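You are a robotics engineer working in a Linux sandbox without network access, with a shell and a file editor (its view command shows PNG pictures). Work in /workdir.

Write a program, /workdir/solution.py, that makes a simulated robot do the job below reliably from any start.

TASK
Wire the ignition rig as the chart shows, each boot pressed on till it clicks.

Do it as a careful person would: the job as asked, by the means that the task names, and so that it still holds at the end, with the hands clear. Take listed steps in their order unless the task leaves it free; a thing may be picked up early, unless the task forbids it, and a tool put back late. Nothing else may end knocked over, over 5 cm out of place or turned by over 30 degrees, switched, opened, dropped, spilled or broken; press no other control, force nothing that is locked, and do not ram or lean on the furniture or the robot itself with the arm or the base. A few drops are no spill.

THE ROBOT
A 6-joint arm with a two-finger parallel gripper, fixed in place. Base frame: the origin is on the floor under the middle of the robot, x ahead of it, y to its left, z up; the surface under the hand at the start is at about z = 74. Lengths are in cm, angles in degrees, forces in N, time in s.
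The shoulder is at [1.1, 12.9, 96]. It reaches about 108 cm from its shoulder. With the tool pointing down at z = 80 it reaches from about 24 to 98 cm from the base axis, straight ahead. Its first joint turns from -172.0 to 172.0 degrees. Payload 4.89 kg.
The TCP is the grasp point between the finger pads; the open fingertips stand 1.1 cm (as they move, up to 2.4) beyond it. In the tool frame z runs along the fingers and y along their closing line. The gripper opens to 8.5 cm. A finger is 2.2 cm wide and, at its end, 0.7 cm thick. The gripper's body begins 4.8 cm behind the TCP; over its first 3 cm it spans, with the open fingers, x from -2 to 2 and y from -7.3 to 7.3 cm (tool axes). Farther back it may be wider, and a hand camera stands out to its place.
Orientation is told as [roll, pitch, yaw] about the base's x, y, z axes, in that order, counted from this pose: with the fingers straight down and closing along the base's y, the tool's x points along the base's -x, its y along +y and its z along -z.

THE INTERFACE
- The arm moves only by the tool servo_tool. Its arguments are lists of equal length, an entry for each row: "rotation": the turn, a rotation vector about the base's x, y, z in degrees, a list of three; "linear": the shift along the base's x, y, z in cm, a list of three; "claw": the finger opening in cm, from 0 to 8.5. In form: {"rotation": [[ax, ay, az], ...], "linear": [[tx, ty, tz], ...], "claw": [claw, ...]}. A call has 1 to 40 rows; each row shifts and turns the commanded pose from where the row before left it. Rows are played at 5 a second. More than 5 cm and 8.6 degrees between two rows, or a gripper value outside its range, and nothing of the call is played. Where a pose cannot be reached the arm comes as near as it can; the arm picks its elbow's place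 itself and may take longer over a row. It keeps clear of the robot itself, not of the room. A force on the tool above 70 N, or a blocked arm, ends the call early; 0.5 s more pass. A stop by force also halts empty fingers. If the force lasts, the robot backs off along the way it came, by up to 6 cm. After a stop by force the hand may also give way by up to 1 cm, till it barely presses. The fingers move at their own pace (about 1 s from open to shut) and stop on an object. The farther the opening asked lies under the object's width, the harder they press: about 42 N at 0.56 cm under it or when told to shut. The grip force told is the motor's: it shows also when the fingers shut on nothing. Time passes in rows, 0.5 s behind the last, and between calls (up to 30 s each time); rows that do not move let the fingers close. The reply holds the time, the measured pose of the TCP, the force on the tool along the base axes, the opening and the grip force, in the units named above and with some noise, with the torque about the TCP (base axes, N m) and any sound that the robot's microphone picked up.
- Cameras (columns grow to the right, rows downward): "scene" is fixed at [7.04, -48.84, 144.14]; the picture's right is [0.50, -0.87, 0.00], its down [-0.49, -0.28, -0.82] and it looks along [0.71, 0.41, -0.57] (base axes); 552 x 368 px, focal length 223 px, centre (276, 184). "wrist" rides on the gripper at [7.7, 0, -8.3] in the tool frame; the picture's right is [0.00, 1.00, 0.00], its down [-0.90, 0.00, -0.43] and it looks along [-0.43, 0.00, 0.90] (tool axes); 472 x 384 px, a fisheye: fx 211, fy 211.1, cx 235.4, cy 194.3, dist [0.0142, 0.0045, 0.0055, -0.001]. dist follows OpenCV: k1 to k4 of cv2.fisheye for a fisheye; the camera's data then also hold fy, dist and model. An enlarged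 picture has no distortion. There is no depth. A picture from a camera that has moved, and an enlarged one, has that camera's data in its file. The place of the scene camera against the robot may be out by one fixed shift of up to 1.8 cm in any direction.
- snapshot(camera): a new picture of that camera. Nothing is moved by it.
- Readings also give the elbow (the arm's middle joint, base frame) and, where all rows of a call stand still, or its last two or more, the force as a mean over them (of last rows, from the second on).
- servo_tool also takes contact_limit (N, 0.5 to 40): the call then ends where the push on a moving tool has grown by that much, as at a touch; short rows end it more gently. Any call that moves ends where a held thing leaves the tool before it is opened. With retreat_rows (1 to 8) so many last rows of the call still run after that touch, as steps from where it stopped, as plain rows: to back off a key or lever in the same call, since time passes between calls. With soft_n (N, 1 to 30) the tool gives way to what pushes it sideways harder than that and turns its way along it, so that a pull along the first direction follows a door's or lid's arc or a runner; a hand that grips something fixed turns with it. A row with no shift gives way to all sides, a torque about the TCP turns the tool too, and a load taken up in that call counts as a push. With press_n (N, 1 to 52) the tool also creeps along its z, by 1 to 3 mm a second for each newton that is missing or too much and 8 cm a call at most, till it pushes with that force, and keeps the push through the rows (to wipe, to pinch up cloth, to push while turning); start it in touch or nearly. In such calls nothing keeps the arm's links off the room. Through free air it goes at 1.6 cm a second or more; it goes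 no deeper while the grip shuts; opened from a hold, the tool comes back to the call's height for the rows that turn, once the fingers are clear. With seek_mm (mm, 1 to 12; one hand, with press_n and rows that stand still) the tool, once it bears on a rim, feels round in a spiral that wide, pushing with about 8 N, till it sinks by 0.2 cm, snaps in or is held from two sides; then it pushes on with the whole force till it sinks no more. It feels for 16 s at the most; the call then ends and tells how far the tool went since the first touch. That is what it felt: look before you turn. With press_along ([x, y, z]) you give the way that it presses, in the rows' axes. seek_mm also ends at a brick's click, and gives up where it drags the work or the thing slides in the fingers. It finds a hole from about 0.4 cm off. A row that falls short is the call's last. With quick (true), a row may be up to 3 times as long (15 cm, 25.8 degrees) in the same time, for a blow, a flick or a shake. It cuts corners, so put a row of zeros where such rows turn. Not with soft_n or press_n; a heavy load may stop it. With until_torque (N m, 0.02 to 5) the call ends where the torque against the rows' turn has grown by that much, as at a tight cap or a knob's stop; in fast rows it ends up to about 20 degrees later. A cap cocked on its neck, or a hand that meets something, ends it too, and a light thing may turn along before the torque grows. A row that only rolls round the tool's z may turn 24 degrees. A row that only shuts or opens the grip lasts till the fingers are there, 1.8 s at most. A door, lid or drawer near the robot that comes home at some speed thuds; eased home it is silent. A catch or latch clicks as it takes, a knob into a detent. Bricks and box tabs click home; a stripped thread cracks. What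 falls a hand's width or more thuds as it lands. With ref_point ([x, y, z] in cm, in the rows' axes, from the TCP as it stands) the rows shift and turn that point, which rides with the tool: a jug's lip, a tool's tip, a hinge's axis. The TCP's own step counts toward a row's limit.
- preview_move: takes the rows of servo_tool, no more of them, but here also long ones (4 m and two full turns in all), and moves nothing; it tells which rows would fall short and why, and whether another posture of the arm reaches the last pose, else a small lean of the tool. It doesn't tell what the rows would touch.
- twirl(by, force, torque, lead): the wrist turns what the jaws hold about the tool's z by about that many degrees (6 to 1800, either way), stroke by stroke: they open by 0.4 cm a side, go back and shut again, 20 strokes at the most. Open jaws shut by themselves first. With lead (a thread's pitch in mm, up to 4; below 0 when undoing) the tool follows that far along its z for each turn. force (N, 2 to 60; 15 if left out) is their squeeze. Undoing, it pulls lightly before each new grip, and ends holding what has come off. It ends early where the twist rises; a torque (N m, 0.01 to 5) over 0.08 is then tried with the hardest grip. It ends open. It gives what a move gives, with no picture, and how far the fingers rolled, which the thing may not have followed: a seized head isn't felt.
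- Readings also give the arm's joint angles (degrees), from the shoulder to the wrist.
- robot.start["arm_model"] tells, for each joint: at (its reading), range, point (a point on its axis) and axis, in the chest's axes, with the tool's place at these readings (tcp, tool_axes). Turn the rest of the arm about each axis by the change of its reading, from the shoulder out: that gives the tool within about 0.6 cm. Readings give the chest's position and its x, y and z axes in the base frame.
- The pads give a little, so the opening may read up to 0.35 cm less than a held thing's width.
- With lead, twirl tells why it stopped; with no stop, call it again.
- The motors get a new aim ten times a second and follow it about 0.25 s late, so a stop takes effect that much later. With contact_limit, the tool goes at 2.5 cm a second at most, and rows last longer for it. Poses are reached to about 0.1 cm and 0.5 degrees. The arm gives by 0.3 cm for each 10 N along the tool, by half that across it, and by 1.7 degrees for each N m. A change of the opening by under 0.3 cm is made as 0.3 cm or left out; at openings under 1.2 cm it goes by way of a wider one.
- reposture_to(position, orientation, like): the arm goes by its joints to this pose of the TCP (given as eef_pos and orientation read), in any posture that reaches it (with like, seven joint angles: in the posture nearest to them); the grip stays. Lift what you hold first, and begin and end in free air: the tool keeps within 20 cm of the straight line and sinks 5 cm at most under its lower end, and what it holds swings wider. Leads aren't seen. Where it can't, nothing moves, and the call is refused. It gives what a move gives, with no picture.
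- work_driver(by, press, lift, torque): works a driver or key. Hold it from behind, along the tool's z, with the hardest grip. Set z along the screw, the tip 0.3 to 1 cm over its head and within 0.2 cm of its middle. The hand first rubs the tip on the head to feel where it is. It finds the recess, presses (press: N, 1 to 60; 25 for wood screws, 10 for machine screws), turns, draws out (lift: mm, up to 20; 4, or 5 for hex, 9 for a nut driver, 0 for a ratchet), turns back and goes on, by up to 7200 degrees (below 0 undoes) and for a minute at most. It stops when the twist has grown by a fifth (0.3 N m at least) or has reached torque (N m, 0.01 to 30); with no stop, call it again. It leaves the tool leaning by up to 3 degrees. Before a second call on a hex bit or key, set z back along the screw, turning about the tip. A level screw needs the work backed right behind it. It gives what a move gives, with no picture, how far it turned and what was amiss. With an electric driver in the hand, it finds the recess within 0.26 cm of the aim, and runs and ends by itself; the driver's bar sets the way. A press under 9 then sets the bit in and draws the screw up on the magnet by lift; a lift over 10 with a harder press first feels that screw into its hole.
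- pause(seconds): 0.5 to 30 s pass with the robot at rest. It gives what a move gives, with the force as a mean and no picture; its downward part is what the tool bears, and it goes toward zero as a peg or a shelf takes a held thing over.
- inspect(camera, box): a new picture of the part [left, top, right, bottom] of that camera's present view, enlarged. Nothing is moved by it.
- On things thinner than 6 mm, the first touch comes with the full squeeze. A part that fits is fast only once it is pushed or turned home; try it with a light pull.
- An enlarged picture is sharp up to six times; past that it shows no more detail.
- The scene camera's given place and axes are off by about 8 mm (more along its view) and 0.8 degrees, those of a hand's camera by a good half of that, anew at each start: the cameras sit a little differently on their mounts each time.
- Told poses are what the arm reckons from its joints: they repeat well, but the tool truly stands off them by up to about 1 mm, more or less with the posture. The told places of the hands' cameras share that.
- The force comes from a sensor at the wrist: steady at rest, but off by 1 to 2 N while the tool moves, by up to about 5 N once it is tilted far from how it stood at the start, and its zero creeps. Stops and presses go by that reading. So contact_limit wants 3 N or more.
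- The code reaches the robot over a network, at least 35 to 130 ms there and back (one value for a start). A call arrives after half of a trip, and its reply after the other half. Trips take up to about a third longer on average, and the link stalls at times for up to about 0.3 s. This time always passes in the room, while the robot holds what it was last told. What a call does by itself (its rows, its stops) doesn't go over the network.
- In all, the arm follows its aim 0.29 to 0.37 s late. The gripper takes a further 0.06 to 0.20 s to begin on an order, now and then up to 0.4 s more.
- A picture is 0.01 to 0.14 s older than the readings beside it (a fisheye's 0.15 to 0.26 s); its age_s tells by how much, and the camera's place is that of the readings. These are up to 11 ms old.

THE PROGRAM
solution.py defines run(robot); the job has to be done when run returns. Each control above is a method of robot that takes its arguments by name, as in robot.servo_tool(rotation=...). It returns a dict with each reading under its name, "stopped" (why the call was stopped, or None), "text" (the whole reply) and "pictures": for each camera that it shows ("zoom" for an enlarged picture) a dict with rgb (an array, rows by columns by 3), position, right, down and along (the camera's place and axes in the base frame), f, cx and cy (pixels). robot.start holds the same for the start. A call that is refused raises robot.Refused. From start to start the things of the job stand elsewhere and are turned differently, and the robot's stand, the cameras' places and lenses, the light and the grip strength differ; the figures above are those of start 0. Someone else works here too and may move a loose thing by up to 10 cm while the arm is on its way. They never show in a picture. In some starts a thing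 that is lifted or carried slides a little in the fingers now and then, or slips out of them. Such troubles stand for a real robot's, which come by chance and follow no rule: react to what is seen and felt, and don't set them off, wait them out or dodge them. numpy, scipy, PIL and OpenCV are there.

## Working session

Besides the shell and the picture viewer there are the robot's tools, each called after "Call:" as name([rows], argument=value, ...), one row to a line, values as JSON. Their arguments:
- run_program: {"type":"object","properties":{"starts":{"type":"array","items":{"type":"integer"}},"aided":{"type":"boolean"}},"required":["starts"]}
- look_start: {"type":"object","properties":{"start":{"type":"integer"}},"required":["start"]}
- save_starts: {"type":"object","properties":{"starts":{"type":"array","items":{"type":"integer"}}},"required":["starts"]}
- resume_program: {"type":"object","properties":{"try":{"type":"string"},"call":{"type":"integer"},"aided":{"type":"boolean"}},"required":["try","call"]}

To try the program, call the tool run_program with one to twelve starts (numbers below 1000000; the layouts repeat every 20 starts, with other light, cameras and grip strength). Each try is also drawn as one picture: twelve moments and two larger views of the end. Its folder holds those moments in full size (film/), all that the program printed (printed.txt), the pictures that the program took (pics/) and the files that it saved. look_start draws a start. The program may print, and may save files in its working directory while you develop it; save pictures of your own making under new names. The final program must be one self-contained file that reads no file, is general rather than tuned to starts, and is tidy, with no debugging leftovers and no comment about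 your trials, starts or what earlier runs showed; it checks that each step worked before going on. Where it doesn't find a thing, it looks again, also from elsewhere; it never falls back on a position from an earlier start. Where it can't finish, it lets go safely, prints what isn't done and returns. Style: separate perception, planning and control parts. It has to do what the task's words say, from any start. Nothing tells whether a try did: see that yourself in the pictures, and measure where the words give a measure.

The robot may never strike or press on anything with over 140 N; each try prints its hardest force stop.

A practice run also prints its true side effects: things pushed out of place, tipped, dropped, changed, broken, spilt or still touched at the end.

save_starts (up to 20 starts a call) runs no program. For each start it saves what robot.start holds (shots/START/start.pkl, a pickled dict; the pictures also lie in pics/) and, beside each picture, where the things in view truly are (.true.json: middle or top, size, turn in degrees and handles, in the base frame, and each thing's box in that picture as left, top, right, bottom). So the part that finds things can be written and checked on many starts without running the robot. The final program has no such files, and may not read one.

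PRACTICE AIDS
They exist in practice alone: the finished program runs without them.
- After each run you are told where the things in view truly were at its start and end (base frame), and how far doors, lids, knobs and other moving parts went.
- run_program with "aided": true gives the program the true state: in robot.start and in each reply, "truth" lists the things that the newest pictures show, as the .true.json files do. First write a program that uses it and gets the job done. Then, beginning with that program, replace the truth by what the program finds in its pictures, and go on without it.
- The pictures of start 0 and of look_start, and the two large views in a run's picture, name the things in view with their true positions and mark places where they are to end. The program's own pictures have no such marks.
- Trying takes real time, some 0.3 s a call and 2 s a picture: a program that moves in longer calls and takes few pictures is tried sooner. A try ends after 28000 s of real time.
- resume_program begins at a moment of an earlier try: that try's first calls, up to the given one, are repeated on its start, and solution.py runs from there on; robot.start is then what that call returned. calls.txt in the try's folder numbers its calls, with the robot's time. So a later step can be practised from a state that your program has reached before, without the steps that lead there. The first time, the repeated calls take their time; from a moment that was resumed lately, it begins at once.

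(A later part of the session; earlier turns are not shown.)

```bash
cd /workdir && cat src/e_job.py
```

```text
# =============================================================================
# The job
# =============================================================================

class Job:
    """The steps of the job, and what is known of the scene."""

    TRIES_PER_WIRE = 7
    GUARD = 12

    def __init__(self, robot):
        self.hand, self.arm = Hand(robot), Arm(robot.start)
        self.rig = None
        self.wires = ()
        self.seated = set()      # terminals with a boot clicked on
        self.fitted = {}         # for each wire with a seated end: its lead, a seated boot first
        self.patches = []        # (colour, points) of the leads on the table
        self.lead_place = None   # where the loose lead that is next was last
        self.trail = []          # the poses since the fingers shut on a boot
        self.failed = []         # grips that were tried since the last click

    # ---- Getting about ------------------------------------------------------

    def scene(self, skip=None):
        """The rig with the leads that are fitted to it, but for that of one wire."""
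        leads = [lead for wire, lead in self.fitted.items() if wire is not skip]
        return Scene(self.arm, self.rig, tuple(boot for lead in leads for boot in lead.boots),
                     np.concatenate([np.zeros((0, 3))] + [lead.cable for lead in leads]))

    def go(self, poses):
        """Follow poses, feeling for contact wherever the hand is as low as the fitted leads."""
        def careful(pose):
            return pose.at[2] < self.rig.table + TRAVEL_HEIGHT - 3 and self.rig.distance(pose.at - 20 * UP) < 12

        if self.trail:
            self.trail += poses
        for slow, stretch in groupby(poses, careful):
            self.hand.follow(list(stretch), self.GUARD if slow else None)

    def rise(self, height=TRAVEL_HEIGHT):
        hand = self.hand
        if hand.pose.at[2] < self.rig.table + height - 0.5:
            way = climb(self.scene(), hand.pose, height, hand.opening, floor=-5)
            self.go(way.poses[1:] if way else between(hand.pose, hand.pose.backed(6)))

    def travel(self, goal):
        self.rise()
        way = route(self.scene(), self.hand.pose, goal, TRAVEL_HEIGHT, self.hand.opening)
        if not way:
            raise Setback("there is no clear way for the hand")
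        self.go(way.poses)

    # ---- Looking ------------------------------------------------------------

    def look_from(self, poses, point, radius):
        views = []
        for pose in poses:
            self.travel(pose)
            views.append(self.hand.close_up(point, radius))
        if len(views) < 3:
            raise Setback("a place cannot be seen from enough sides")
        return views

    def find_rig(self):
        hand = self.hand
        height = TABLE_GUESS + 40
        for x, y in ((62, -8), (62, -28), (62, 12), (45, -8), (75, -8)):
            hand.move(hand.pose.shifted(UP * (height - hand.pose.at[2])), step=4)
            hand.move(Pose(np.array([x, y, height]), TOOL_DOWN), step=4)
            self.rig = sight_rig(hand.overview())
            if self.rig is None:
                continue
            middle, poses = calibration_poses(self.rig)
            with suppress(Setback):
                views = self.look_from(filter(self.arm.reaches, poses), middle, 12.5)
                self.rig, hand.mount = calibrate([view.picture for view in views], self.rig)
                return
        raise Setback("the rig was not found")

    def read_chart(self):
        middle, terminals = self.rig.chart.to_world([0, 16, 0]), self.rig.terminals
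        for heading, slant, distance in ((0, 55, 40), (15, 45, 36), (-15, 60, 46)):
            self.travel(look_pose(middle, self.rig.yaw + heading, slant, distance, ahead=25))
            towers = read_chart(self.hand.close_up(middle, 17), self.rig)
            if towers:
                wires = [Wire("red", (terminals[plug], terminals[tower])) for plug, tower in towers.items()]
                wires.append(Wire("blue", (terminals["coil"], terminals["centre tower"])))
                self.wires = wiring_order(self.scene(), wires)
                return
        raise Setback("the chart could not be read")

    def overlook(self, stations):
        """(colour, points) for the patches of cable on the table, as seen from above these stations."""
        places = self.rig.frame.to_world([(x, y, 0) for x, y in stations])
        patches = []
        for n, place in enumerate(places):
            self.travel(raised(self.arm, Pose(place, tool_axes(self.rig.yaw, 5)), self.rig.table + 38))
            for colour, patch in lead_patches(self.hand.overview(), self.rig):
                distances = np.linalg.norm(places - patch.mean(axis=0), axis=1)
                if distances[n] < distances.min() + 6:
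                    patches.append((colour, patch))
        return patches

    def lead_places(self, colour):
        """(middle, radius) of the places where a loose lead may lie, the likeliest and plainest first."""
        if self.lead_place is not None:
            yield self.lead_place, 15
        for stations in (((-3, 35), (-3, -28)), ((16, 42), (16, -35), (-20, 3))):
            self.patches = self.overlook(stations)
            for patch in plainest_first(self.patches, colour):
                middle = (patch.min(axis=0) + patch.max(axis=0)) / 2
                yield middle, np.linalg.norm(patch - middle, axis=1).max() + 5
        for y in (10, -4):
            yield self.rig.frame.to_world([5, y, 5]), 16

    def find_loose_leads(self, colour):
        """The leads round a loose one of this colour, and the scene with them in it."""
        for middle, radius in self.lead_places(colour):
            scene = self.scene()
            poses = look_poses(scene, middle, 30, 28, (0, 90, -90, 45, -45, 135, -135), 3)
            if len(poses) < 3:
                continue
            views = self.look_from(poses, middle, radius)
            leads = find_leads(views, middle, radius + 2, self.rig, scene.boots)
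            if any(lead.colour == colour for lead in leads):
                self.lead_place = middle
                top = self.rig.table + (15 if self.rig.distance(middle) < 4 else 7)
                cables = [cable_cloud(views, tint, self.rig.table - 0.3, top) for tint in ("red", "blue")]
                cables += [lead.cable for lead in leads if len(lead.boots) == 2]
                return leads, scene.plus([boot for lead in leads for boot in lead.boots], cables)
        raise Setback(f"no loose {colour} lead was found")

    def find_free_end(self, wire, terminal):
        """Look at a lead that is fast by one end till its other boot is found; gives the lead."""
        anchor = self.fitted[wire].boots[0]
        for radius, slant, headings in ((12, 55, (0, 50, -50, 90, -90, 25, -25, 125, -125)),
                                        (13, 40, (115, -115, 70, -70, 150, -150, 20, -20)),
                                        (19, 35, (0, 80, -80, 40, -40, 120, -120))):
            end = self.fitted[wire].cable[-1] - 1.5 * UP
            poses = look_poses(self.scene(skip=wire).plus([anchor]), end, slant, 28, headings, 3, rise=7)
            views = self.look_from(poses, end + 7 * UP, radius)
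            boots = distinct(find_boots(views, end, radius + 2, self.rig, [wire.colour]), self.scene(skip=wire).boots)
            lead = follow_lead(views, anchor, [boot for boot in distinct(boots, [anchor]) if boot.shape is terminal.shape])
            if len(lead.boots) == 2 and lead.boots[1].shape is terminal.shape:
                self.fitted[wire] = lead
                return lead
            if self.rig.distance(lead.cable[-1]) < 12 and lead.cable[-1][2] > self.rig.table:
                self.fitted[wire] = replace(lead, boots=(anchor,))
        raise Setback(f"the free end of {wire} was not found")

    def inspect(self):
        """See which boots still sit home, and how the fitted leads run."""
        middle, poses = inspection_poses(self.scene())
        views = self.look_from(poses, middle, 17)
        for wire in list(self.fitted):
            home = {end: end.seated_boot(wire.colour) for end in wire.ends if end in self.seated}
            boots = [boot for end, boot in home.items() if sits_home(views, boot) or self.sits_on_a_close_look(boot)]
            self.seated -= {end for end, boot in home.items() if boot not in boots}
            if not boots:
                self.lead_place = self.fitted.pop(wire).cable.mean(axis=0)
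                continue
            cable, partner = trace_cable(views, boots[0], boots)
            if len(boots) == 2 and not partner:
                cable = arch(boots[0].tip, boots[1].tip)
            self.fitted[wire] = Lead(tuple(boots), cable)

    def sits_on_a_close_look(self, seated):
        scene = self.scene()
        scene = replace(scene, boots=tuple(boot for boot in scene.boots if boot.distance(seated.middle) > 0))
        poses = look_poses(scene, seated.middle, 55, 30, (20, -20, 60, -60, 100, -100, 135, -135), 4, rise=3)
        views = self.look_from(poses, seated.middle, 6)
        return any(sits_home(pair, seated) for pair in combinations(views, 2))

    # ---- Handling -----------------------------------------------------------

    def check_grip(self, shape):
        if abs(self.hand.opening - 2 * shape.radius) > 0.3:
            raise Setback("the boot is not in the fingers")

    def held_now(self, expected):
        """The boot as it sits in the fingers now, if it can be pressed on like that."""
        hand = self.hand
        view = hand.close_up(hand.pose.to_world(expected.middle), 3.2)
        self.check_grip(expected.shape)
        held = boot_in_hand(view, hand.pose, expected)
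        if held.support < 0.42 or not well_held(held):
            raise Setback("the boot sits badly in the fingers")
        return held

    def take(self, grip):
        """Go to a boot, see that it is still there and grip it; gives it in the tool's frame."""
        hand, boot = self.hand, grip.boot
        hand.set_opening(grip.opening)
        self.failed.append(grip.pose)
        self.go(grip.approach)
        seen = fit_boot([hand.close_up(boot.middle, 4)], boot, leash=lambda fit: 0.3 * (fit.middle - boot.middle))
        if seen.support < 0.4 or np.linalg.norm(seen.middle - boot.middle) > 0.3:
            raise Setback("the boot has moved")
        hand.move(grip.pose, step=1.2, guard=self.GUARD)
        hand.settle(grip.pose)
        hand.set_opening(0)
        self.trail = [hand.pose]
        self.check_grip(boot.shape)
        return centred(boot.to_local(hand.pose))

    def let_go(self):
        hand = self.hand
        hand.set_opening(max(hand.opening, 1.6) + 0.9)
        self.trail = []
        hand.move(hand.pose.backed(5), step=1.2)

    def recover(self):
        """After a setback: take what is held back to where it was, let go and draw back."""
        hand = self.hand
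        hand.rest()
        if self.trail and hand.opening > 1.0:
            here = np.argmin([np.linalg.norm(pose.backed(10).at - hand.pose.backed(10).at) for pose in self.trail])
            with suppress(Setback):
                hand.follow([pose.shifted(UP * 0.3) for pose in self.trail[here::-1]], guard=15)
        elif self.trail:
            self.lead_place = hand.pose.at * [1, 1, 0] + UP * self.rig.table
        if self.trail or hand.pose.at[2] < self.rig.table + 15:
            with suppress(Setback):
                self.let_go()

    def press_on(self, held, terminal):
        """From above a terminal: press the boot on till it clicks and let go."""
        hand = self.hand
        heading = heading_of(hand.pose.axes)
        for force, rocking in ((32, 8), (40, -8), (46, 10)):
            held = self.held_now(held)
            above = seat_pose(held, terminal, heading).shifted(UP * (terminal.depth + 0.5))
            hand.move(above, step=1.0, guard=15)
            hand.settle(above)
            if hand.press(held, terminal, force, rocking):
                self.seated.add(terminal)
                self.failed = []
                return
            hand.move(hand.pose.shifted(UP * (terminal.depth + HOVER)), step=1.0)
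        raise Setback(f"the boot did not click onto the {terminal.name}")

    def lay_elsewhere(self, scene, boots):
        """Lift the lead of one of these boots from above, and lay it where it is easy to get at."""
        hand = self.hand
        grip = cheapest(best_grip(scene, hand.pose, lifting_grips(scene, boot), self.failed) for boot in boots)
        if not grip:
            raise Setback("a lead cannot be got at")
        held = self.take(grip)
        self.rise()
        taken = np.concatenate([np.zeros((0, 3))] + [patch for _, patch in self.patches])
        poses = plan_laying(self.scene(), hand.pose, held, taken)
        self.go(poses[:-3])
        hand.move(poses[-1], step=1.0, guard=self.GUARD)
        self.check_grip(held.shape)
        boot = held.to_world(hand.pose)
        self.lead_place = boot.tip - 4 * boot.axis
        self.let_go()

    def pick_up_lead(self, wire):
        """Take a loose lead for a wire by its first boot; gives that in the tool's frame, and the side of the other."""
        hand = self.hand
        for _ in range(3):
            leads, scene = self.find_loose_leads(wire.colour)
            own = {boot: lead for lead in leads if lead.colour == wire.colour for boot in lead.boots}
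            grip = cheapest(best_grip(scene, hand.pose, pressing_grips(scene, boot), self.failed)
                            for boot in own if boot.shape is wire.ends[0].shape)
            if grip:
                return self.held_now(self.take(grip)), grip.pose.to_local(own[grip.boot].cable)[:, 1].mean()
            self.lay_elsewhere(scene, own)
        raise Setback(f"a {wire.colour} lead cannot be got at")

    def fit_first_end(self, wire):
        hand, (terminal, other) = self.hand, wire.ends
        held, side = self.pick_up_lead(wire)
        self.rise(CARRY_HEIGHT)
        self.travel(raised(self.arm, Pose(hand.pose.at, seat_pose(held, terminal, heading_of(hand.pose.axes)).axes), 0))
        self.go(plan_first_end(self.scene(), hand.pose, held, side, terminal, other).poses)
        self.press_on(held, terminal)
        boot = terminal.seated_boot(wire.colour)
        cable, partner = hanging_end(boot, np.sign(side) * hand.pose.axes[:, 1], other.shape)
        self.fitted[wire], self.lead_place = Lead((boot, partner), cable), None
        self.let_go()

    def fit_second_end(self, wire):
        hand, terminal = self.hand, next(end for end in wire.ends if end not in self.seated)
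        lead = self.find_free_end(wire, terminal)
        (anchor, boot), home = lead.boots, terminal.seated_boot(wire.colour)
        scene = self.scene(skip=wire).plus([anchor])
        grip = second_grip(scene, hand.pose, boot, lead.cable, anchor.tip, terminal, self.failed)
        if not grip:
            raise Setback(f"the free end of {wire} cannot be got at")
        held = self.held_now(self.take(grip))
        self.go(plan_second_end(scene, hand.pose, held, anchor.tip, terminal).poses)
        self.press_on(held, terminal)
        self.fitted[wire] = Lead((anchor, home), arch(anchor.tip, home.tip))
        self.let_go()

    # ---- The whole ----------------------------------------------------------

    def unfinished(self):
        return [wire for wire in self.wires if not self.seated.issuperset(wire.ends)]

    def wire_up(self):
        """Fit the leads in turn, and look the rig over after each; a boot that has come off is fitted again."""
        tries = Counter()
        while wire := next((wire for wire in self.unfinished() if tries[wire] < self.TRIES_PER_WIRE), None):
            tries[wire] += 1
            try:
                if wire not in self.fitted:
                    self.fit_first_end(wire)
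                self.fit_second_end(wire)
            except Setback as setback:
                print(f"Trying again: {setback}.")
                self.recover()
            if self.fitted:
                with suppress(Setback):
                    self.inspect()


def run(robot):
    job = Job(robot)
    try:
        job.find_rig()
        job.read_chart()
        job.wire_up()
        job.rise()
    except Setback as setback:
        print(f"Stopped: {setback}.")
    if not job.wires:
        print("Not done: no lead is fitted.")
    for wire in job.unfinished():
        print(f"Not done: {wire}.")
```

```bash
cd /workdir && sed -n 1,330p src/b_perception.py
```

```text
# =============================================================================
# Perception
# =============================================================================

class View:
    """A picture with its camera; `mount` corrects the camera's told shift and turn."""

    def __init__(self, picture, mount):
        self.picture = picture
        self.rgb = picture["rgb"]
        told = np.column_stack([picture[key] for key in ("right", "down", "along")])
        self.camera = Pose(picture["position"] + told @ mount[:3], told @ turn(mount[3:]))
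        self.centre = np.array([picture["cx"], picture["cy"]]) - 0.5
        self.focal = np.array([picture["f"], picture.get("fy", picture["f"])])
        self.fisheye = picture["dist"] if picture.get("model") == "fisheye" else None

    def _stretch(self, angle):
        return 1 + sum(k * angle ** (2 * n + 2) for n, k in enumerate(self.fisheye))

    def project(self, points):
        local = self.camera.to_local(points)
        if self.fisheye is None:
            return self.centre + self.focal * local[..., :2] / np.maximum(local[..., 2:], 1e-3)
        off = np.maximum(np.linalg.norm(local[..., :2], axis=-1, keepdims=True), 1e-9)
        angle = np.arctan2(off, local[..., 2:])
        return self.centre + self.focal * local[..., :2] / off * angle * self._stretch(angle)

    def rays(self, pixels):
        flat = (np.asarray(pixels, float) - self.centre) / self.focal
        off = np.maximum(np.linalg.norm(flat, axis=-1, keepdims=True), 1e-9)
        angle = np.arctan(off)
        if self.fisheye is not None:
            for _ in range(6):
                angle = off / self._stretch(angle)
        return np.concatenate([flat / off * np.sin(angle), np.cos(angle)], axis=-1) @ self.camera.axes.T

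    def scale(self, point):
        """Pixels to the cm at a point."""
        return self.focal[0] / max(self.camera.to_local(point)[2], 1.0)

    def shows(self, pixels, border=2):
        size = np.array(self.rgb.shape[1::-1])
        return np.all((pixels >= border) & (pixels <= size - 1 - border), axis=-1)

    def sample(self, image, pixels):
        """Values of one of this view's images at pixels; zero outside."""
        flat = np.clip(pixels.reshape(-1, 2), -9, 9999).astype(np.float32)
        rows = np.pad(flat, ((0, -len(flat) % 1024), (0, 0))).reshape(-1, 1024, 2)
        values = cv2.remap(image, rows, None, cv2.INTER_LINEAR)
        return values.reshape(-1, *image.shape[2:])[:len(flat)].reshape(pixels.shape[:-1] + image.shape[2:])

    @cached_property
    def smooth(self):
        return cv2.GaussianBlur(self.rgb.astype(np.float32), (0, 0), 0.8) + 4

    @cached_property
    def tones(self):
        """The picture on a scale on which dark edges count nearly as much as bright ones."""
        return np.sqrt(self.smooth) * 8

    @cached_property
    def yellow(self):
        return self.smooth[..., 1] - self.smooth[..., 2]

    @cached_property
    def tints(self):
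        """How red and how blue each pixel is, whatever its brightness."""
        red, green, blue = np.moveaxis(np.log(self.smooth), -1, 0)
        return {"red": red - green, "blue": blue - red}

    @cached_property
    def cables(self):
        """For each cable colour, how surely each pixel shows such a cable (0 to 1)."""
        red, green, blue = np.moveaxis(self.smooth, -1, 0)
        return {"red": np.clip((self.tints["red"] - 0.55) / 0.3, 0, 1) * np.clip((red - green - 15) / 20, 0, 1),
                "blue": np.clip((self.tints["blue"] - 0.4) / 0.3, 0, 1) * np.clip((blue - red - 10) / 15, 0, 1)}


def disc_kernel(radius):
    n = int(radius)
    kernel = (np.hypot(*np.mgrid[-n:n + 1, -n:n + 1]) <= radius).astype(np.float32)
    return kernel / kernel.sum()


def grid(xs, ys, z):
    return np.stack(np.broadcast_arrays(xs[:, None], ys[None, :], z), axis=-1).astype(float)


# ---- The rig ----------------------------------------------------------------

def sight_rig(view):
    """The rig's rough place, from the red-brown cap and coil top; None if unseen."""
    step = 0.5
    points = grid(np.arange(20, 110, step), np.arange(-65, 65, step), TABLE_GUESS + 7.5)
    pixels = view.project(points)
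    green, tint = view.sample(view.smooth[..., 1].copy(), pixels), view.sample(view.tints["red"], pixels)
    lit = green > 25
    brown = np.clip(tint - np.median(tint[lit]), 0, 0.3) * (green < 0.9 * np.median(green[lit]))
    caps = cv2.filter2D(brown, -1, disc_kernel(4.0 / step))
    cap = points.reshape(-1, 3)[caps.argmax()]
    coil_in_rig = np.array(Rig.TOWERS["coil"][:2])
    ring = np.abs(np.linalg.norm(points - cap, axis=-1) - np.linalg.norm(coil_in_rig)) < 1.5
    coils = cv2.filter2D(brown, -1, disc_kernel(2.0 / step)) * ring
    if min(caps.max(), coils.max()) < 0.15:
        return None
    dx, dy, _ = points.reshape(-1, 3)[coils.argmax()] - cap
    yaw = np.degrees(np.arctan2(dy, dx) - np.arctan2(*coil_in_rig[::-1]))
    return Rig([cap[0], cap[1], TABLE_GUESS], yaw)


def yellow_spots(view, scale):
    """Pixels of the yellow spots that are about as large as a tower's brass top."""
    radius = BRASS_RADIUS * scale
    spots = cv2.GaussianBlur(view.yellow, (0, 0), 0.5 * radius) - cv2.GaussianBlur(view.yellow, (0, 0), 1.5 * radius)
    peaks = (spots >= cv2.dilate(spots, np.ones((int(3 * radius) | 1,) * 2))) & (spots > 0.25 * spots.max())
    return np.argwhere(peaks)[:, ::-1].astype(float)


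def match_cap(view, rig, spots):
    """Pairs (tower number, pixel) for the cap, by the shift that lays its five towers on spots."""
    tops = rig.frame.to_world(list(Rig.TOWERS.values())[:5])
    expected, scale = view.project(tops), view.scale(tops[4])
    shifts = spots - expected[4]
    gaps = np.linalg.norm(expected[:, None] + shifts[:, None, None] - spots, axis=-1) / scale
    costs = gaps.min(axis=2).max(axis=1) + (np.linalg.norm(shifts, axis=1) > 5 * scale)
    if not len(costs) or costs.min() > 1.0:
        return []
    return list(enumerate(spots[gaps[costs.argmin()].argmin(axis=1)]))


def brass_top(view, top):
    """The exact pixel of the brass disc that is expected at `top`; None if it does not show."""
    steps = np.linspace(-1.7, 1.7, 35) * BRASS_RADIUS
    offsets = grid(steps, steps, 0.0)
    off = np.linalg.norm(offsets, axis=-1) / BRASS_RADIUS
    for _ in range(6):
        pixels = view.project(top + offsets)
        patch = view.sample(view.yellow, pixels)
        low, high = np.median(patch[(off > 1.25) & (off < 1.6)]), np.median(patch[off < 0.6])
        weight = np.clip(2 * (patch - low) / max(high - low, 1.0) - 0.5, 1e-6, 1) * (off < 1.4)
        top = top + np.tensordot(weight, offsets, 2) / weight.sum()
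    whole = view.shows(pixels).all() and 0.7 < weight.sum() / np.sum(off < 1) < 1.3
    return view.project(top) if whole and high - low > 10 else None


def calibrate(pictures, rig):
    """The rig's exact place and the camera's mount error."""
    towers = np.array(list(Rig.TOWERS.values()))
    state = np.r_[np.zeros(6), rig.frame.at, rig.yaw]
    views = [View(picture, state[:6]) for picture in pictures]
    scales = [view.scale(rig.frame.to_world(towers[4])) for view in views]
    matches = [match_cap(view, rig, yellow_spots(view, scale)) for view, scale in zip(views, scales)]

    def errors(x):
        tops = towers @ turn(UP * x[9]).T + x[6:9]
        misses = [(View(picture, x[:6]).project(tops)[[n for n, _ in pairs]] - [at for _, at in pairs]) / scale
                  for picture, pairs, scale in zip(pictures, matches, scales) if pairs]
        return np.concatenate([miss.ravel() for miss in misses] + [0.02 * x[:6]])

    for _ in range(3):
        if sum(len(pairs) >= 5 for pairs in matches) < 3:
            raise Setback("the cap's towers do not show")
        fit = least_squares(errors, state, loss="soft_l1", f_scale=0.02)
        state = fit.x
        rig = Rig(state[6:9], state[9])
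        views = [View(picture, state[:6]) for picture in pictures]
        found = [[brass_top(view, top) for top in rig.frame.to_world(towers)] for view in views]
        matches = [[(n, at) for n, at in enumerate(row) if at is not None] for row in found]
    if sum(len(pairs) == len(towers) for pairs in matches) < 2 or np.percentile(np.abs(fit.fun), 85) > 0.05:
        raise Setback("the views of the rig disagree")
    return rig, state[:6]


# ---- The chart --------------------------------------------------------------

def read_chart(view, rig):
    """For each plug the tower that the chart marks with its number; None if it is not legible."""
    step, shrink = 0.05, 0.68

    def patch(middle, half_width, half_height, step):
        points = grid(np.arange(-half_width, half_width, step), np.arange(-half_height, half_height, step), 0.0)
        return view.sample(view.smooth, view.project(rig.chart.to_world(points + [*middle, 0])))

    sheet = np.log(np.maximum(patch((0, 15), 20, 14, 0.2), 1))
    brown = sheet[..., 0] - sheet[..., 2]
    fill = cv2.filter2D(np.clip(brown - np.median(brown), 0, 0.3), -1, disc_kernel(4.9 / 0.2))
    cap = np.array(np.unravel_index(fill.argmax(), fill.shape)) * 0.2 + [-20, 1]
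    towers = list(Rig.TOWERS)[:4]
    marks = [patch(cap + [-y, x], 1.3, 1.5, step * shrink)[..., 1].copy() for x, y, _ in map(Rig.TOWERS.get, towers)]
    likeness = []
    for _, y, _ in Rig.PLUGS.values():
        label = patch(cap + [-y, 14.3], 1.5, 1.4, step)[..., 1]
        ink = np.argwhere(label < (label.min() + np.median(label)) / 2)
        if len(ink) < 50:
            return None
        glyph = patch(cap + [-y, 14.3] + (ink.min(axis=0) + ink.max(axis=0)) / 2 * step - [1.5, 1.4], 1.0, 1.25, step)
        likeness.append([cv2.matchTemplate(mark, glyph[..., 1].copy(), cv2.TM_CCOEFF_NORMED).max() for mark in marks])
    plugs, places = linear_sum_assignment(likeness, maximize=True)
    if np.array(likeness)[plugs, places].min() < 0.75:
        return None
    return {plug: towers[place] for plug, place in zip(Rig.PLUGS, places)}


# ---- Cables -----------------------------------------------------------------

def cable_ends(view, colour, scale):
    """Pixels at which a cable of this colour stops."""
    shrink = min(1.0, 6 / (2 * CABLE_RADIUS * scale))
    mask = cv2.resize(view.cables[colour], None, fx=shrink, fy=shrink, interpolation=cv2.INTER_AREA)
    width = 2 * CABLE_RADIUS * scale * shrink
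    n = int(2.6 * width) + 1
    v, u = np.mgrid[-n:n + 1, -n:n + 1]
    ends = np.zeros_like(mask)

    def cover(along, side, first, last, half_width):
        inside = np.minimum(np.minimum(along - first * width, last * width - along), half_width * width - np.abs(side))
        kernel = np.clip(inside + 0.5, 0, 1).astype(np.float32)
        return cv2.filter2D(mask, -1, kernel / kernel.sum())

    for angle in np.radians(np.arange(0, 360, 15)):
        frame = u * np.cos(angle) + v * np.sin(angle), v * np.cos(angle) - u * np.sin(angle)
        near, far, ahead = cover(*frame, -0.9, 0, 0.4), cover(*frame, -2.4, -1.5, 0.3), cover(*frame, 0, 1.2, 1.1)
        ends = np.maximum(ends, np.minimum(near, 1.4 * far) - 2.2 * ahead)
    peaks = (ends >= cv2.dilate(ends, np.ones((int(width) | 1,) * 2))) & (ends > 0.45)
    return (np.argwhere(peaks)[:, ::-1] + 0.5) / shrink - 0.5


def crossing(view_a, pixels_a, view_b, pixels_b, slack):
    """Points at which rays of one view pass rays of another within `slack`."""
    a, b = view_a.rays(pixels_a)[:, None], view_b.rays(pixels_b)[None]
    base, cosine = view_b.camera.at - view_a.camera.at, np.sum(a * b, axis=-1)
    along_a = (a @ base - cosine * (b @ base)) / np.maximum(1 - cosine ** 2, 1e-6)
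    along_b = along_a * cosine - b @ base
    on_a, on_b = view_a.camera.at + along_a[..., None] * a, view_b.camera.at + along_b[..., None] * b
    return ((on_a + on_b) / 2)[np.linalg.norm(on_a - on_b, axis=-1) < slack]


def cable_cloud(views, colour, low, high):
    """Points between two heights that all the views, at least three, show as cable."""
    clouds = []
    for view in views[:2]:
        mask = (view.cables[colour] > 0.5).astype(np.uint8)
        depth = cv2.distanceTransform(mask, cv2.DIST_L2, 3)
        spine = np.argwhere((depth > 1.5) & (depth >= cv2.dilate(depth, np.ones((3, 3))) - 0.5))[:, ::-1]
        rays = view.rays(spine[::3])
        rays = rays[rays[:, 2] < -0.2]
        if not len(rays):
            continue
        heights = np.arange(low, high, 0.15) - view.camera.at[2]
        points = view.camera.at + rays[:, None] * (heights / rays[:, 2:])[..., None]
        votes, seen = 0, 0
        for other in views:
            pixels = other.project(points)
            votes = votes + other.sample(cv2.GaussianBlur(other.cables[colour], (0, 0), 2), pixels)
            seen = seen + other.shows(pixels)
        merit = np.where(seen >= 3, votes / np.maximum(seen, 1), 0)
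        best = merit.max(axis=1, keepdims=True)
        near = (merit > best - 0.05) & (np.abs(np.arange(len(heights)) - merit.argmax(axis=1)[:, None]) < 6)
        clouds.append(((points * near[..., None]).sum(axis=1) / near.sum(axis=1)[:, None])[best[:, 0] > 0.82])
    cloud = np.concatenate(clouds + [np.zeros((0, 3))])
    cloud = cloud[np.unique(np.round(cloud / 0.3), axis=0, return_index=True)[1]]
    return cloud[cKDTree(cloud).query_ball_point(cloud, 0.9, return_length=True) >= 4]


# ---- Boots ------------------------------------------------------------------

def outline(boot, eye, count=7):
    """Points on the boot's visible edges with their tangents, in the boot's own terms.

    A point is (distance from the tip, radius, angle from the side that faces
    the eye); the last column tells whether its edge runs round the boot.
    """
    shape = boot.shape
    to_eye = eye - boot.middle
    ahead = to_eye @ boot.axis
    aside = max(np.linalg.norm(to_eye - ahead * boot.axis), 1e-3)
    rows = []

    def flanks(first, last, start_radius, slope, n):
        for along in np.linspace(first, last, n):
            radius = start_radius + slope * along
            cosine = (radius + slope * (ahead + shape.length / 2 - along)) / aside
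            if abs(cosine) < 0.9:
                rows.extend((along, radius, side * np.arccos(cosine), slope, 0) for side in (-1, 1))

    def ring(along, radius, first, last, n):
        rows.extend((along, radius, angle, 0, 1) for angle in np.radians(np.linspace(first, last, n)))

    flanks(shape.shoulder + 0.15, shape.length - 0.15, shape.radius, 0, count)
    flanks(0.15, shape.shoulder - 0.15, shape.neck, shape.flare, count // 2)
    flanks(-1.0, -0.3 - max(0.0, ahead / aside) * shape.radius * 0.5, CABLE_RADIUS, 0, count // 2)
    ring(shape.length, shape.radius, -65, 65, count)
    if ahead > 0.3 * aside:
        ring(shape.length, shape.radius, 115, 245, count)
    if ahead < 0.3 * aside:
        ring(0, CABLE_RADIUS, -45, 45, 3)
    if -ahead * shape.flare > 1.3 * aside:
        ring(shape.shoulder, shape.radius, 100, 150, count // 2)
        ring(shape.shoulder, shape.radius, 210, 260, count // 2)
    return np.array(rows)


def outline_points(boot, eye, rows):
    """The places and tangents in space of the rows of an outline."""
    along, radius, angle, slope, is_ring = (column[:, None] for column in rows.T)
    side = unit(np.cross(boot.axis, eye - boot.middle))
    front = np.cross(side, boot.axis)
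    outward = front * np.cos(angle) + side * np.sin(angle)
    tangents = np.where(is_ring, np.cross(boot.axis, outward), boot.axis + slope * outward)
    return boot.tip + along * boot.axis + radius * outward, tangents


def edges_near(view, boot, rows, reach):
    """For each outline point: the best edge pixel within `reach`, the normal and the edge's strength."""
    points, tangents = outline_points(boot, view.camera.at, rows)
    pixels, scale = view.project(points), view.scale(boot.middle)
    along = unit(view.project(points + 0.02 * tangents) - pixels)
    normals = along[:, ::-1] * [1, -1]
    span = max(2.0, reach * scale)
    steps = np.arange(-np.ceil(span) - 2, np.ceil(span) + 2.1, 0.5)
    spread = np.linspace(-1, 1, 3) * max(1.5, 0.06 * scale)
    lines = (pixels[:, None, None] + steps[:, None, None] * normals[:, None, None]
             + spread[:, None] * along[:, None, None])
    tones = view.sample(view.tones, lines).mean(axis=2)
    slopes = np.linalg.norm(tones[:, 4:] - tones[:, :-4], axis=-1) / 2
    steps = steps[2:-2]
    inner = slopes[:, 1:-1]
    crests = (inner >= slopes[:, :-2]) & (inner >= slopes[:, 2:])
```

```bash
cd /workdir && sed -n 331,608p src/b_perception.py
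```

```text
    merit = np.sqrt(inner) * crests * np.exp(-0.5 * (steps[1:-1] / span) ** 2)
    best, each = merit.argmax(axis=1) + 1, np.arange(len(rows))
    before, peak, after = slopes[each, best - 1], slopes[each, best], slopes[each, best + 1]
    offset = steps[best] + 0.25 * np.clip((after - before) / np.maximum(2 * peak - before - after, 1e-6), -1, 1)
    seen = view.shows(lines[:, [0, -1], 1]).all(axis=1)
    strength = np.clip(peak / 2.0 - 0.3, 0, 1) * (merit.max(axis=1) > 0)
    return pixels + offset[:, None] * normals, normals, np.where(seen, strength, np.nan)


def nudged(boot, change):
    """The boot shifted by change[:3] and swung about its middle by change[3:] (cm at its ends)."""
    axis = unit(boot.axis + change[3:] @ np.array(across(boot.axis)) / (boot.shape.length / 2))
    return replace(boot, tip=boot.middle + change[:3] - axis * boot.shape.length / 2, axis=axis)


def fit_boot(views, boot, reaches=(0.35, 0.25, 0.15, 0.1, 0.06, 0.06), leash=None):
    """The boot moved so that its outline lies on edges in the views.

    `leash(boot)` gives further errors that are to stay small, for what a
    single view leaves open.  The result's support is the share of its outline
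    that lies on an edge; of several views the worst is left out.
    """
    for reach in reaches:
        found = []
        for view in views:
            rows = outline(boot, view.camera.at)
            found.append((view, rows, *edges_near(view, boot, rows, reach)))

        def misses(trial):
            return np.concatenate([
                np.sum((view.project(outline_points(trial, view.camera.at, rows)[0]) - edges) * normals, axis=1)
                / view.scale(boot.middle) for view, rows, edges, normals, _ in found])

        def errors(change):
            trial = nudged(boot, change)
            return np.r_[misses(trial), leash(trial) if leash else []]

        strength = np.concatenate([row[-1] for row in found])
        start = errors(np.zeros(5))
        slopes = np.column_stack([(errors(1e-3 * step) - start) / 1e-3 for step in np.eye(5)])
        change, weights = np.zeros(5), np.ones(len(start))
        for _ in range(6):
            left = (start + slopes @ change)[:len(strength)]
            weights[:len(strength)] = np.nan_to_num(strength) / (1 + (left / (0.3 * reach)) ** 2)
            weighted = slopes.T * weights
            change = -np.linalg.solve(weighted @ slopes + 0.02 * np.eye(5), weighted @ start)
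        boot = nudged(boot, change)
    slack = max(0.035, 1.0 / np.mean([view.scale(boot.middle) for view in views]))
    on_edge = np.split(strength * (np.abs(misses(boot)) < slack), np.cumsum([len(row[1]) for row in found])[:-1])
    shares = sorted(np.nansum(part) / max(np.isfinite(part).sum(), 0.7 * len(part)) for part in on_edge)
    return replace(boot, support=float(np.mean(shares[1:] if len(shares) > 2 else shares)))


def cable_behind(views, colour, tip, axes):
    """For each axis, how well the views show cable behind the tip and none ahead of it."""
    merit, seen = 0.0, 0
    for view in views:
        if view.shows(view.project(tip)):
            soft = cv2.GaussianBlur(view.cables[colour], (0, 0), 0.12 * view.scale(tip))
            line = view.sample(soft, view.project(tip + axes[:, None] * np.array(
                [-1.8, -1.4, -1.0, -0.6, 1.0, 1.6, 2.2])[:, None]))
            merit, seen = merit + line[:, :4].mean(axis=1) - line[:, 4:].mean(axis=1), seen + 1
    return merit / max(seen, 2) * np.ones(len(axes))


def directions(count):
    """Unit vectors spread evenly over the sphere."""
    n = np.arange(count) + 0.5
    z, angle = 1 - 2 * n / count, np.pi * (1 + 5 ** 0.5) * n
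    return np.column_stack([np.sqrt(1 - z * z) * np.cos(angle), np.sqrt(1 - z * z) * np.sin(angle), z])


def best_fit(views, boot):
    """The boot fitted to the views; a doubtful fit is tried again from beside where it ended."""
    best = fit_boot(views, boot)
    if 0.3 < best.support < 0.75:
        changes = np.vstack([np.r_[UP, 0, 0], np.r_[best.axis, 0, 0], np.eye(5)[3:]])
        best = max([best] + [fit_boot(views, nudged(best, size * change)) for change in changes for size in (0.35, -0.35)],
                   key=lambda fit: fit.support)
    return best


def boots_at(views, colour, tip):
    """The boots of either shape that the views show on a cable's end."""
    axes = directions(1500)
    merit = cable_behind(views, colour, tip, axes)
    if merit.max() < 0.5:
        return []
    axis = unit(axes[merit > merit.max() - 0.04].mean(axis=0))
    fits = [best_fit(views, Boot(shape, colour, tip, axis)) for shape in ((SHORT, LONG) if colour == "red" else (SHORT,))]
    return [fit for fit in fits if fit.support > 0.5 and cable_behind(views, colour, fit.tip, fit.axis[None])[0] > 0.4]


def distinct(fits, known=()):
    """The best of the fits that take up the same room, less those where a known boot is."""
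    boots = []
    for boot in sorted(fits, key=lambda fit: -fit.support):
        if all(other.distance(boot.middle) > 0.2 for other in (*known, *boots)):
            boots.append(boot)
    return boots


def find_boots(views, centre, radius, rig, colours=("red", "blue")):
    """All boots that the views show within a radius of a point, the plainest first."""
    fits = []
    for colour in colours:
        ends = [(view, cable_ends(view, colour, view.scale(centre))) for view in views]
        tips = np.concatenate([crossing(*a, *b, 0.3) for a, b in combinations(ends, 2)])
        tips = tips[(np.linalg.norm(tips - centre, axis=1) < radius) & (tips[:, 2] > rig.table)]
        tips = tips[rig.distance(tips) > -0.7]
        while len(tips):
            near = np.linalg.norm(tips[:, None] - tips[None], axis=-1) < 0.45
            group = near[near.sum(axis=1).argmax()]
            fits += boots_at(views, colour, tips[group].mean(axis=0))
            tips = tips[~group]
    return distinct(fits)


def sits_home(views, seated):
    """Whether the views show a boot just where it is when it is home."""
    seen = fit_boot(views, seated, reaches=(0.2, 0.12, 0.08, 0.06))
    return seen.support > 0.55 and np.linalg.norm(seen.middle - seated.middle) < 0.3


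def likeness(view, boot, tips, axes):
    """How well (0 to 1) the view shows each mark of a boot, for each place and axis.

    The marks are the cable's colour, entry and flanks, the cone's flanks, the shoulder, the groove and
    the mouth.  The tube's flanks are left out, as they cannot be told from the fingers beside them.
    """
    shape, tips, axes = boot.shape, tips[:, None], axes[:, None]
    side = unit(np.cross(axes, view.camera.at - tips))
    front = np.cross(side, axes)
    ahead, aside = (np.sum((view.camera.at - tips) * way, axis=-1, keepdims=True) for way in (axes, front))
    blur = 1.5 / view.scale(tips.mean(axis=(0, 1)))

    def seen(image, along, radius, angle):
        outward = front * np.cos(angle) + side * np.sin(angle)
        return view.sample(image, view.project(tips + along * axes + radius * outward))

    def strength(contrast, pieces, usual):
        size = np.linalg.norm(contrast.reshape(len(tips), pieces, -1, 3).mean(axis=2), axis=-1)
        return np.mean(size / (size + usual), axis=1)

    def ring(along, radius, profile, pieces, usual):
        angle = np.radians(np.linspace(-60, 60, 4 * pieces))[:, None]
        return strength(sum(weight * seen(view.tones, along + step * blur, radius, angle)
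                            for step, weight in profile), pieces, usual)

    def flanks(first, last, start_radius, slope, usual):
        along = np.tile(np.linspace(first, last, 4), 2)[:, None]
        radius = start_radius + slope * along
        angle = np.repeat([-1, 1], 4)[:, None] * np.arccos(np.clip((radius + slope * (ahead - along)) / aside, -1, 1))
        outer, inner = (seen(view.tones, along, radius + step * blur, angle) for step in (1, -1))
        return strength(outer - inner, 2, usual)

    edge, line = ((-1, -1), (1, 1)), ((-2, -1), (0, 2), (2, -1))
    behind, before = (seen(view.cables[boot.colour], along, CABLE_RADIUS, np.radians([[-30], [0], [30]])).mean(axis=1)
                      for along in (-0.15, 0.15))
    return np.array([behind - before, ring(0, CABLE_RADIUS, edge, 1, 25), flanks(-0.6, -0.25, CABLE_RADIUS, 0, 25),
                     flanks(0.1, 0.65, shape.neck, shape.flare, 12), ring(shape.shoulder - CHAMFER, shape.radius, edge, 2, 8),
                     ring(shape.groove, shape.radius, line, 2, 8), ring(shape.length, shape.radius - CHAMFER, edge, 3, 12)])


def boot_in_hand(view, tool, expected):
    """The boot between the fingers, in the tool's frame, searched for around where it was.

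    First the cable's entry is found in the picture, then its depth and the
    boot's slant.  One view tells little about these two, so a change of them
    has to earn its place.
    """
    eye, best = tool.to_local(view.camera.at), expected
    entry, whole = slice(0, 3), slice(None)
    for marks, spans, steps in ((entry, (1.4, 0.2, 0, 0), (0.02, 0.02, 1, 1)),
                                (whole, (0.08, 0, 1.3, 30), (0.02, 1, 0.065, 1.5)),
                                (whole, (0.02, 0.03, 0.12, 2), (0.01, 0.01, 0.03, 0.5))):
        changes = np.array(list(product(*(np.arange(-span, span + step / 2, step) for span, step in zip(spans, steps)))))
        sight = unit(best.tip - eye)
        tips = best.tip + changes[:, :3] @ [np.cross([0, 1, 0], sight), [0, 1, 0], sight]
        slants = slant_of(best) + changes[:, 3]
        axes = np.column_stack([np.sin(np.radians(slants)), 0 * slants, np.cos(np.radians(slants))])
        merit = likeness(view, expected, tool.to_world(tips), axes @ tool.axes.T)[marks].mean(axis=0)
        doubt = np.log1p(((tips - expected.tip) @ sight / 0.3) ** 2) + np.log1p(((slants - slant_of(expected)) / 4) ** 2)
        n = np.argmax(merit - 0.02 * doubt)
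        best = replace(expected, tip=tips[n], axis=axes[n], support=merit[n])
    return centred(best)


def slant_of(held):
    """The angle between the fingers and a boot that is given in the tool's frame."""
    return np.degrees(np.arctan2(held.axis[0], held.axis[2]))


def centred(held):
    """A boot in the tool's frame, set midway between the pads."""
    return replace(held, tip=held.tip * [1, 0, 1], axis=unit(held.axis * [1, 0, 1]))


# ---- Leads ------------------------------------------------------------------

def trace_cable(views, boot, others):
    """The course of a boot's cable, and that one of the other boots at which it ends (None if at none).

    The cable is followed a centimetre at a time, along the likeliest few hundred courses at once.
    """
    ridges = [cv2.GaussianBlur(view.cables[boot.colour], (0, 0), 0.2 * view.scale(boot.tip)) for view in views]
    others = [other for other in others if other is not boot and other.colour == boot.colour]
    ways = directions(500)
    paths, heads, scores = boot.tip[None, None], -boot.axis[None], np.zeros(1)
    endings = []
    for length in range(1, int(CABLE_LENGTH) + 4):
        bends = 1 - heads @ ways.T
        path, way = np.nonzero(bends < 0.42)
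        points = paths[path, -1] + ways[way]
        merit = scores[path] - 1.2 * bends[path, way]
        for view, ridge in zip(views, ridges):
            pixels = view.project(points)
            merit += np.where(view.shows(pixels), view.sample(ridge, pixels) - 0.5, -0.05) / len(views)
        order = np.argsort(-merit)[:5000]
        cells = np.round(points[order] / 0.25).astype(int) @ [1, 2 ** 12, 2 ** 24]
        keep = order[np.sort(np.unique(cells, return_index=True)[1])[:400]]
        paths, heads, scores = np.concatenate([paths[path[keep]], points[keep, None]], axis=1), ways[way[keep]], merit[keep]
        if length > CABLE_LENGTH - 4:
            endings.append((scores[0] - 3, paths[0], None))
            for other in others:
                misses = segment_distance(paths[:, -1], other.tip - 0.3 * other.axis, other.tip - 1.5 * other.axis)
                merit = scores - 2 * misses - 2 * (1 - heads @ other.axis) + 2 * (other.support - 0.8)
                endings.append((merit.max(), np.vstack([paths[merit.argmax()], other.tip]), other))
    _, course, partner = max(endings, key=lambda ending: ending[0])
    return resampled(course, 0.4), partner


def follow_lead(views, boot, others):
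    """The lead of a boot; its other boot is one of `others`, or else is looked for where the cable stops."""
    cable, partner = trace_cable(views, boot, others)
    if partner is None:
        onward = unit(cable[-1] - cable[-4])
        fits = [fit for shift in (-0.6, 0, 0.6) for fit in boots_at(views, boot.colour, cable[-1] + shift * onward)]
        cable, partner = trace_cable(views, boot, distinct(fits, [boot]))
    return Lead((boot, partner) if partner else (boot,), cable)


def find_leads(views, centre, radius, rig, known):
    """The leads of all boots round a point, but for the known boots."""
    boots, leads = distinct(find_boots(views, centre, radius, rig), known), []
    while boots:
        lead = follow_lead(views, boots[0], boots)
        leads.append(lead)
        on_cable = [len(lead.boots) == 2 and boot.support < 0.65 and boot.distance(lead.cable).min() < 0.2 for boot in boots]
        boots = distinct([boot for boot, false in zip(boots, on_cable) if not false], lead.boots)
    return leads


def lead_patches(view, rig):
    """(colour, points) for each patch of cable that lies on the table in an overview."""
    step = 0.4
    points = grid(np.arange(15, 110, step), np.arange(-75, 65, step), rig.table + CABLE_RADIUS)
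    pixels = view.project(points)
    patches = []
    for colour, tint in view.tints.items():
        tint, bright = view.sample(tint, pixels), view.sample(view.smooth, pixels).max(axis=-1) > 40
        thin = cv2.morphologyEx(np.maximum(tint, np.median(tint[bright])), cv2.MORPH_TOPHAT, np.ones((7, 7)))
        lit = (thin > 0.25) & bright & view.shows(pixels, 8)
        spots = points[lit]
        lines = spots[:, None] + unit(view.camera.at - spots)[:, None] * np.arange(2.0, 45, 1.0)[:, None]
        lit[lit] = ~rig.screens(lines).any(axis=1)
        count, labels = cv2.connectedComponents(cv2.dilate(lit.astype(np.uint8), np.ones((3, 3))))
        patches += [(colour, points[lit & (labels == label)]) for label in range(1, count)]
    return [(colour, patch) for colour, patch in patches if len(patch) * step ** 2 > 4]


def plainest_first(patches, colour):
    """The patches of a colour; first those that hold one lead and touch no other."""
    def tangle(patch):
        touches = any(kind != colour and cKDTree(other).query(patch)[0].min() < 1.5 for kind, other in patches)
        return abs(len(patch) / 175 - 1) + touches

    return sorted((patch for kind, patch in patches if kind == colour), key=tangle)
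```

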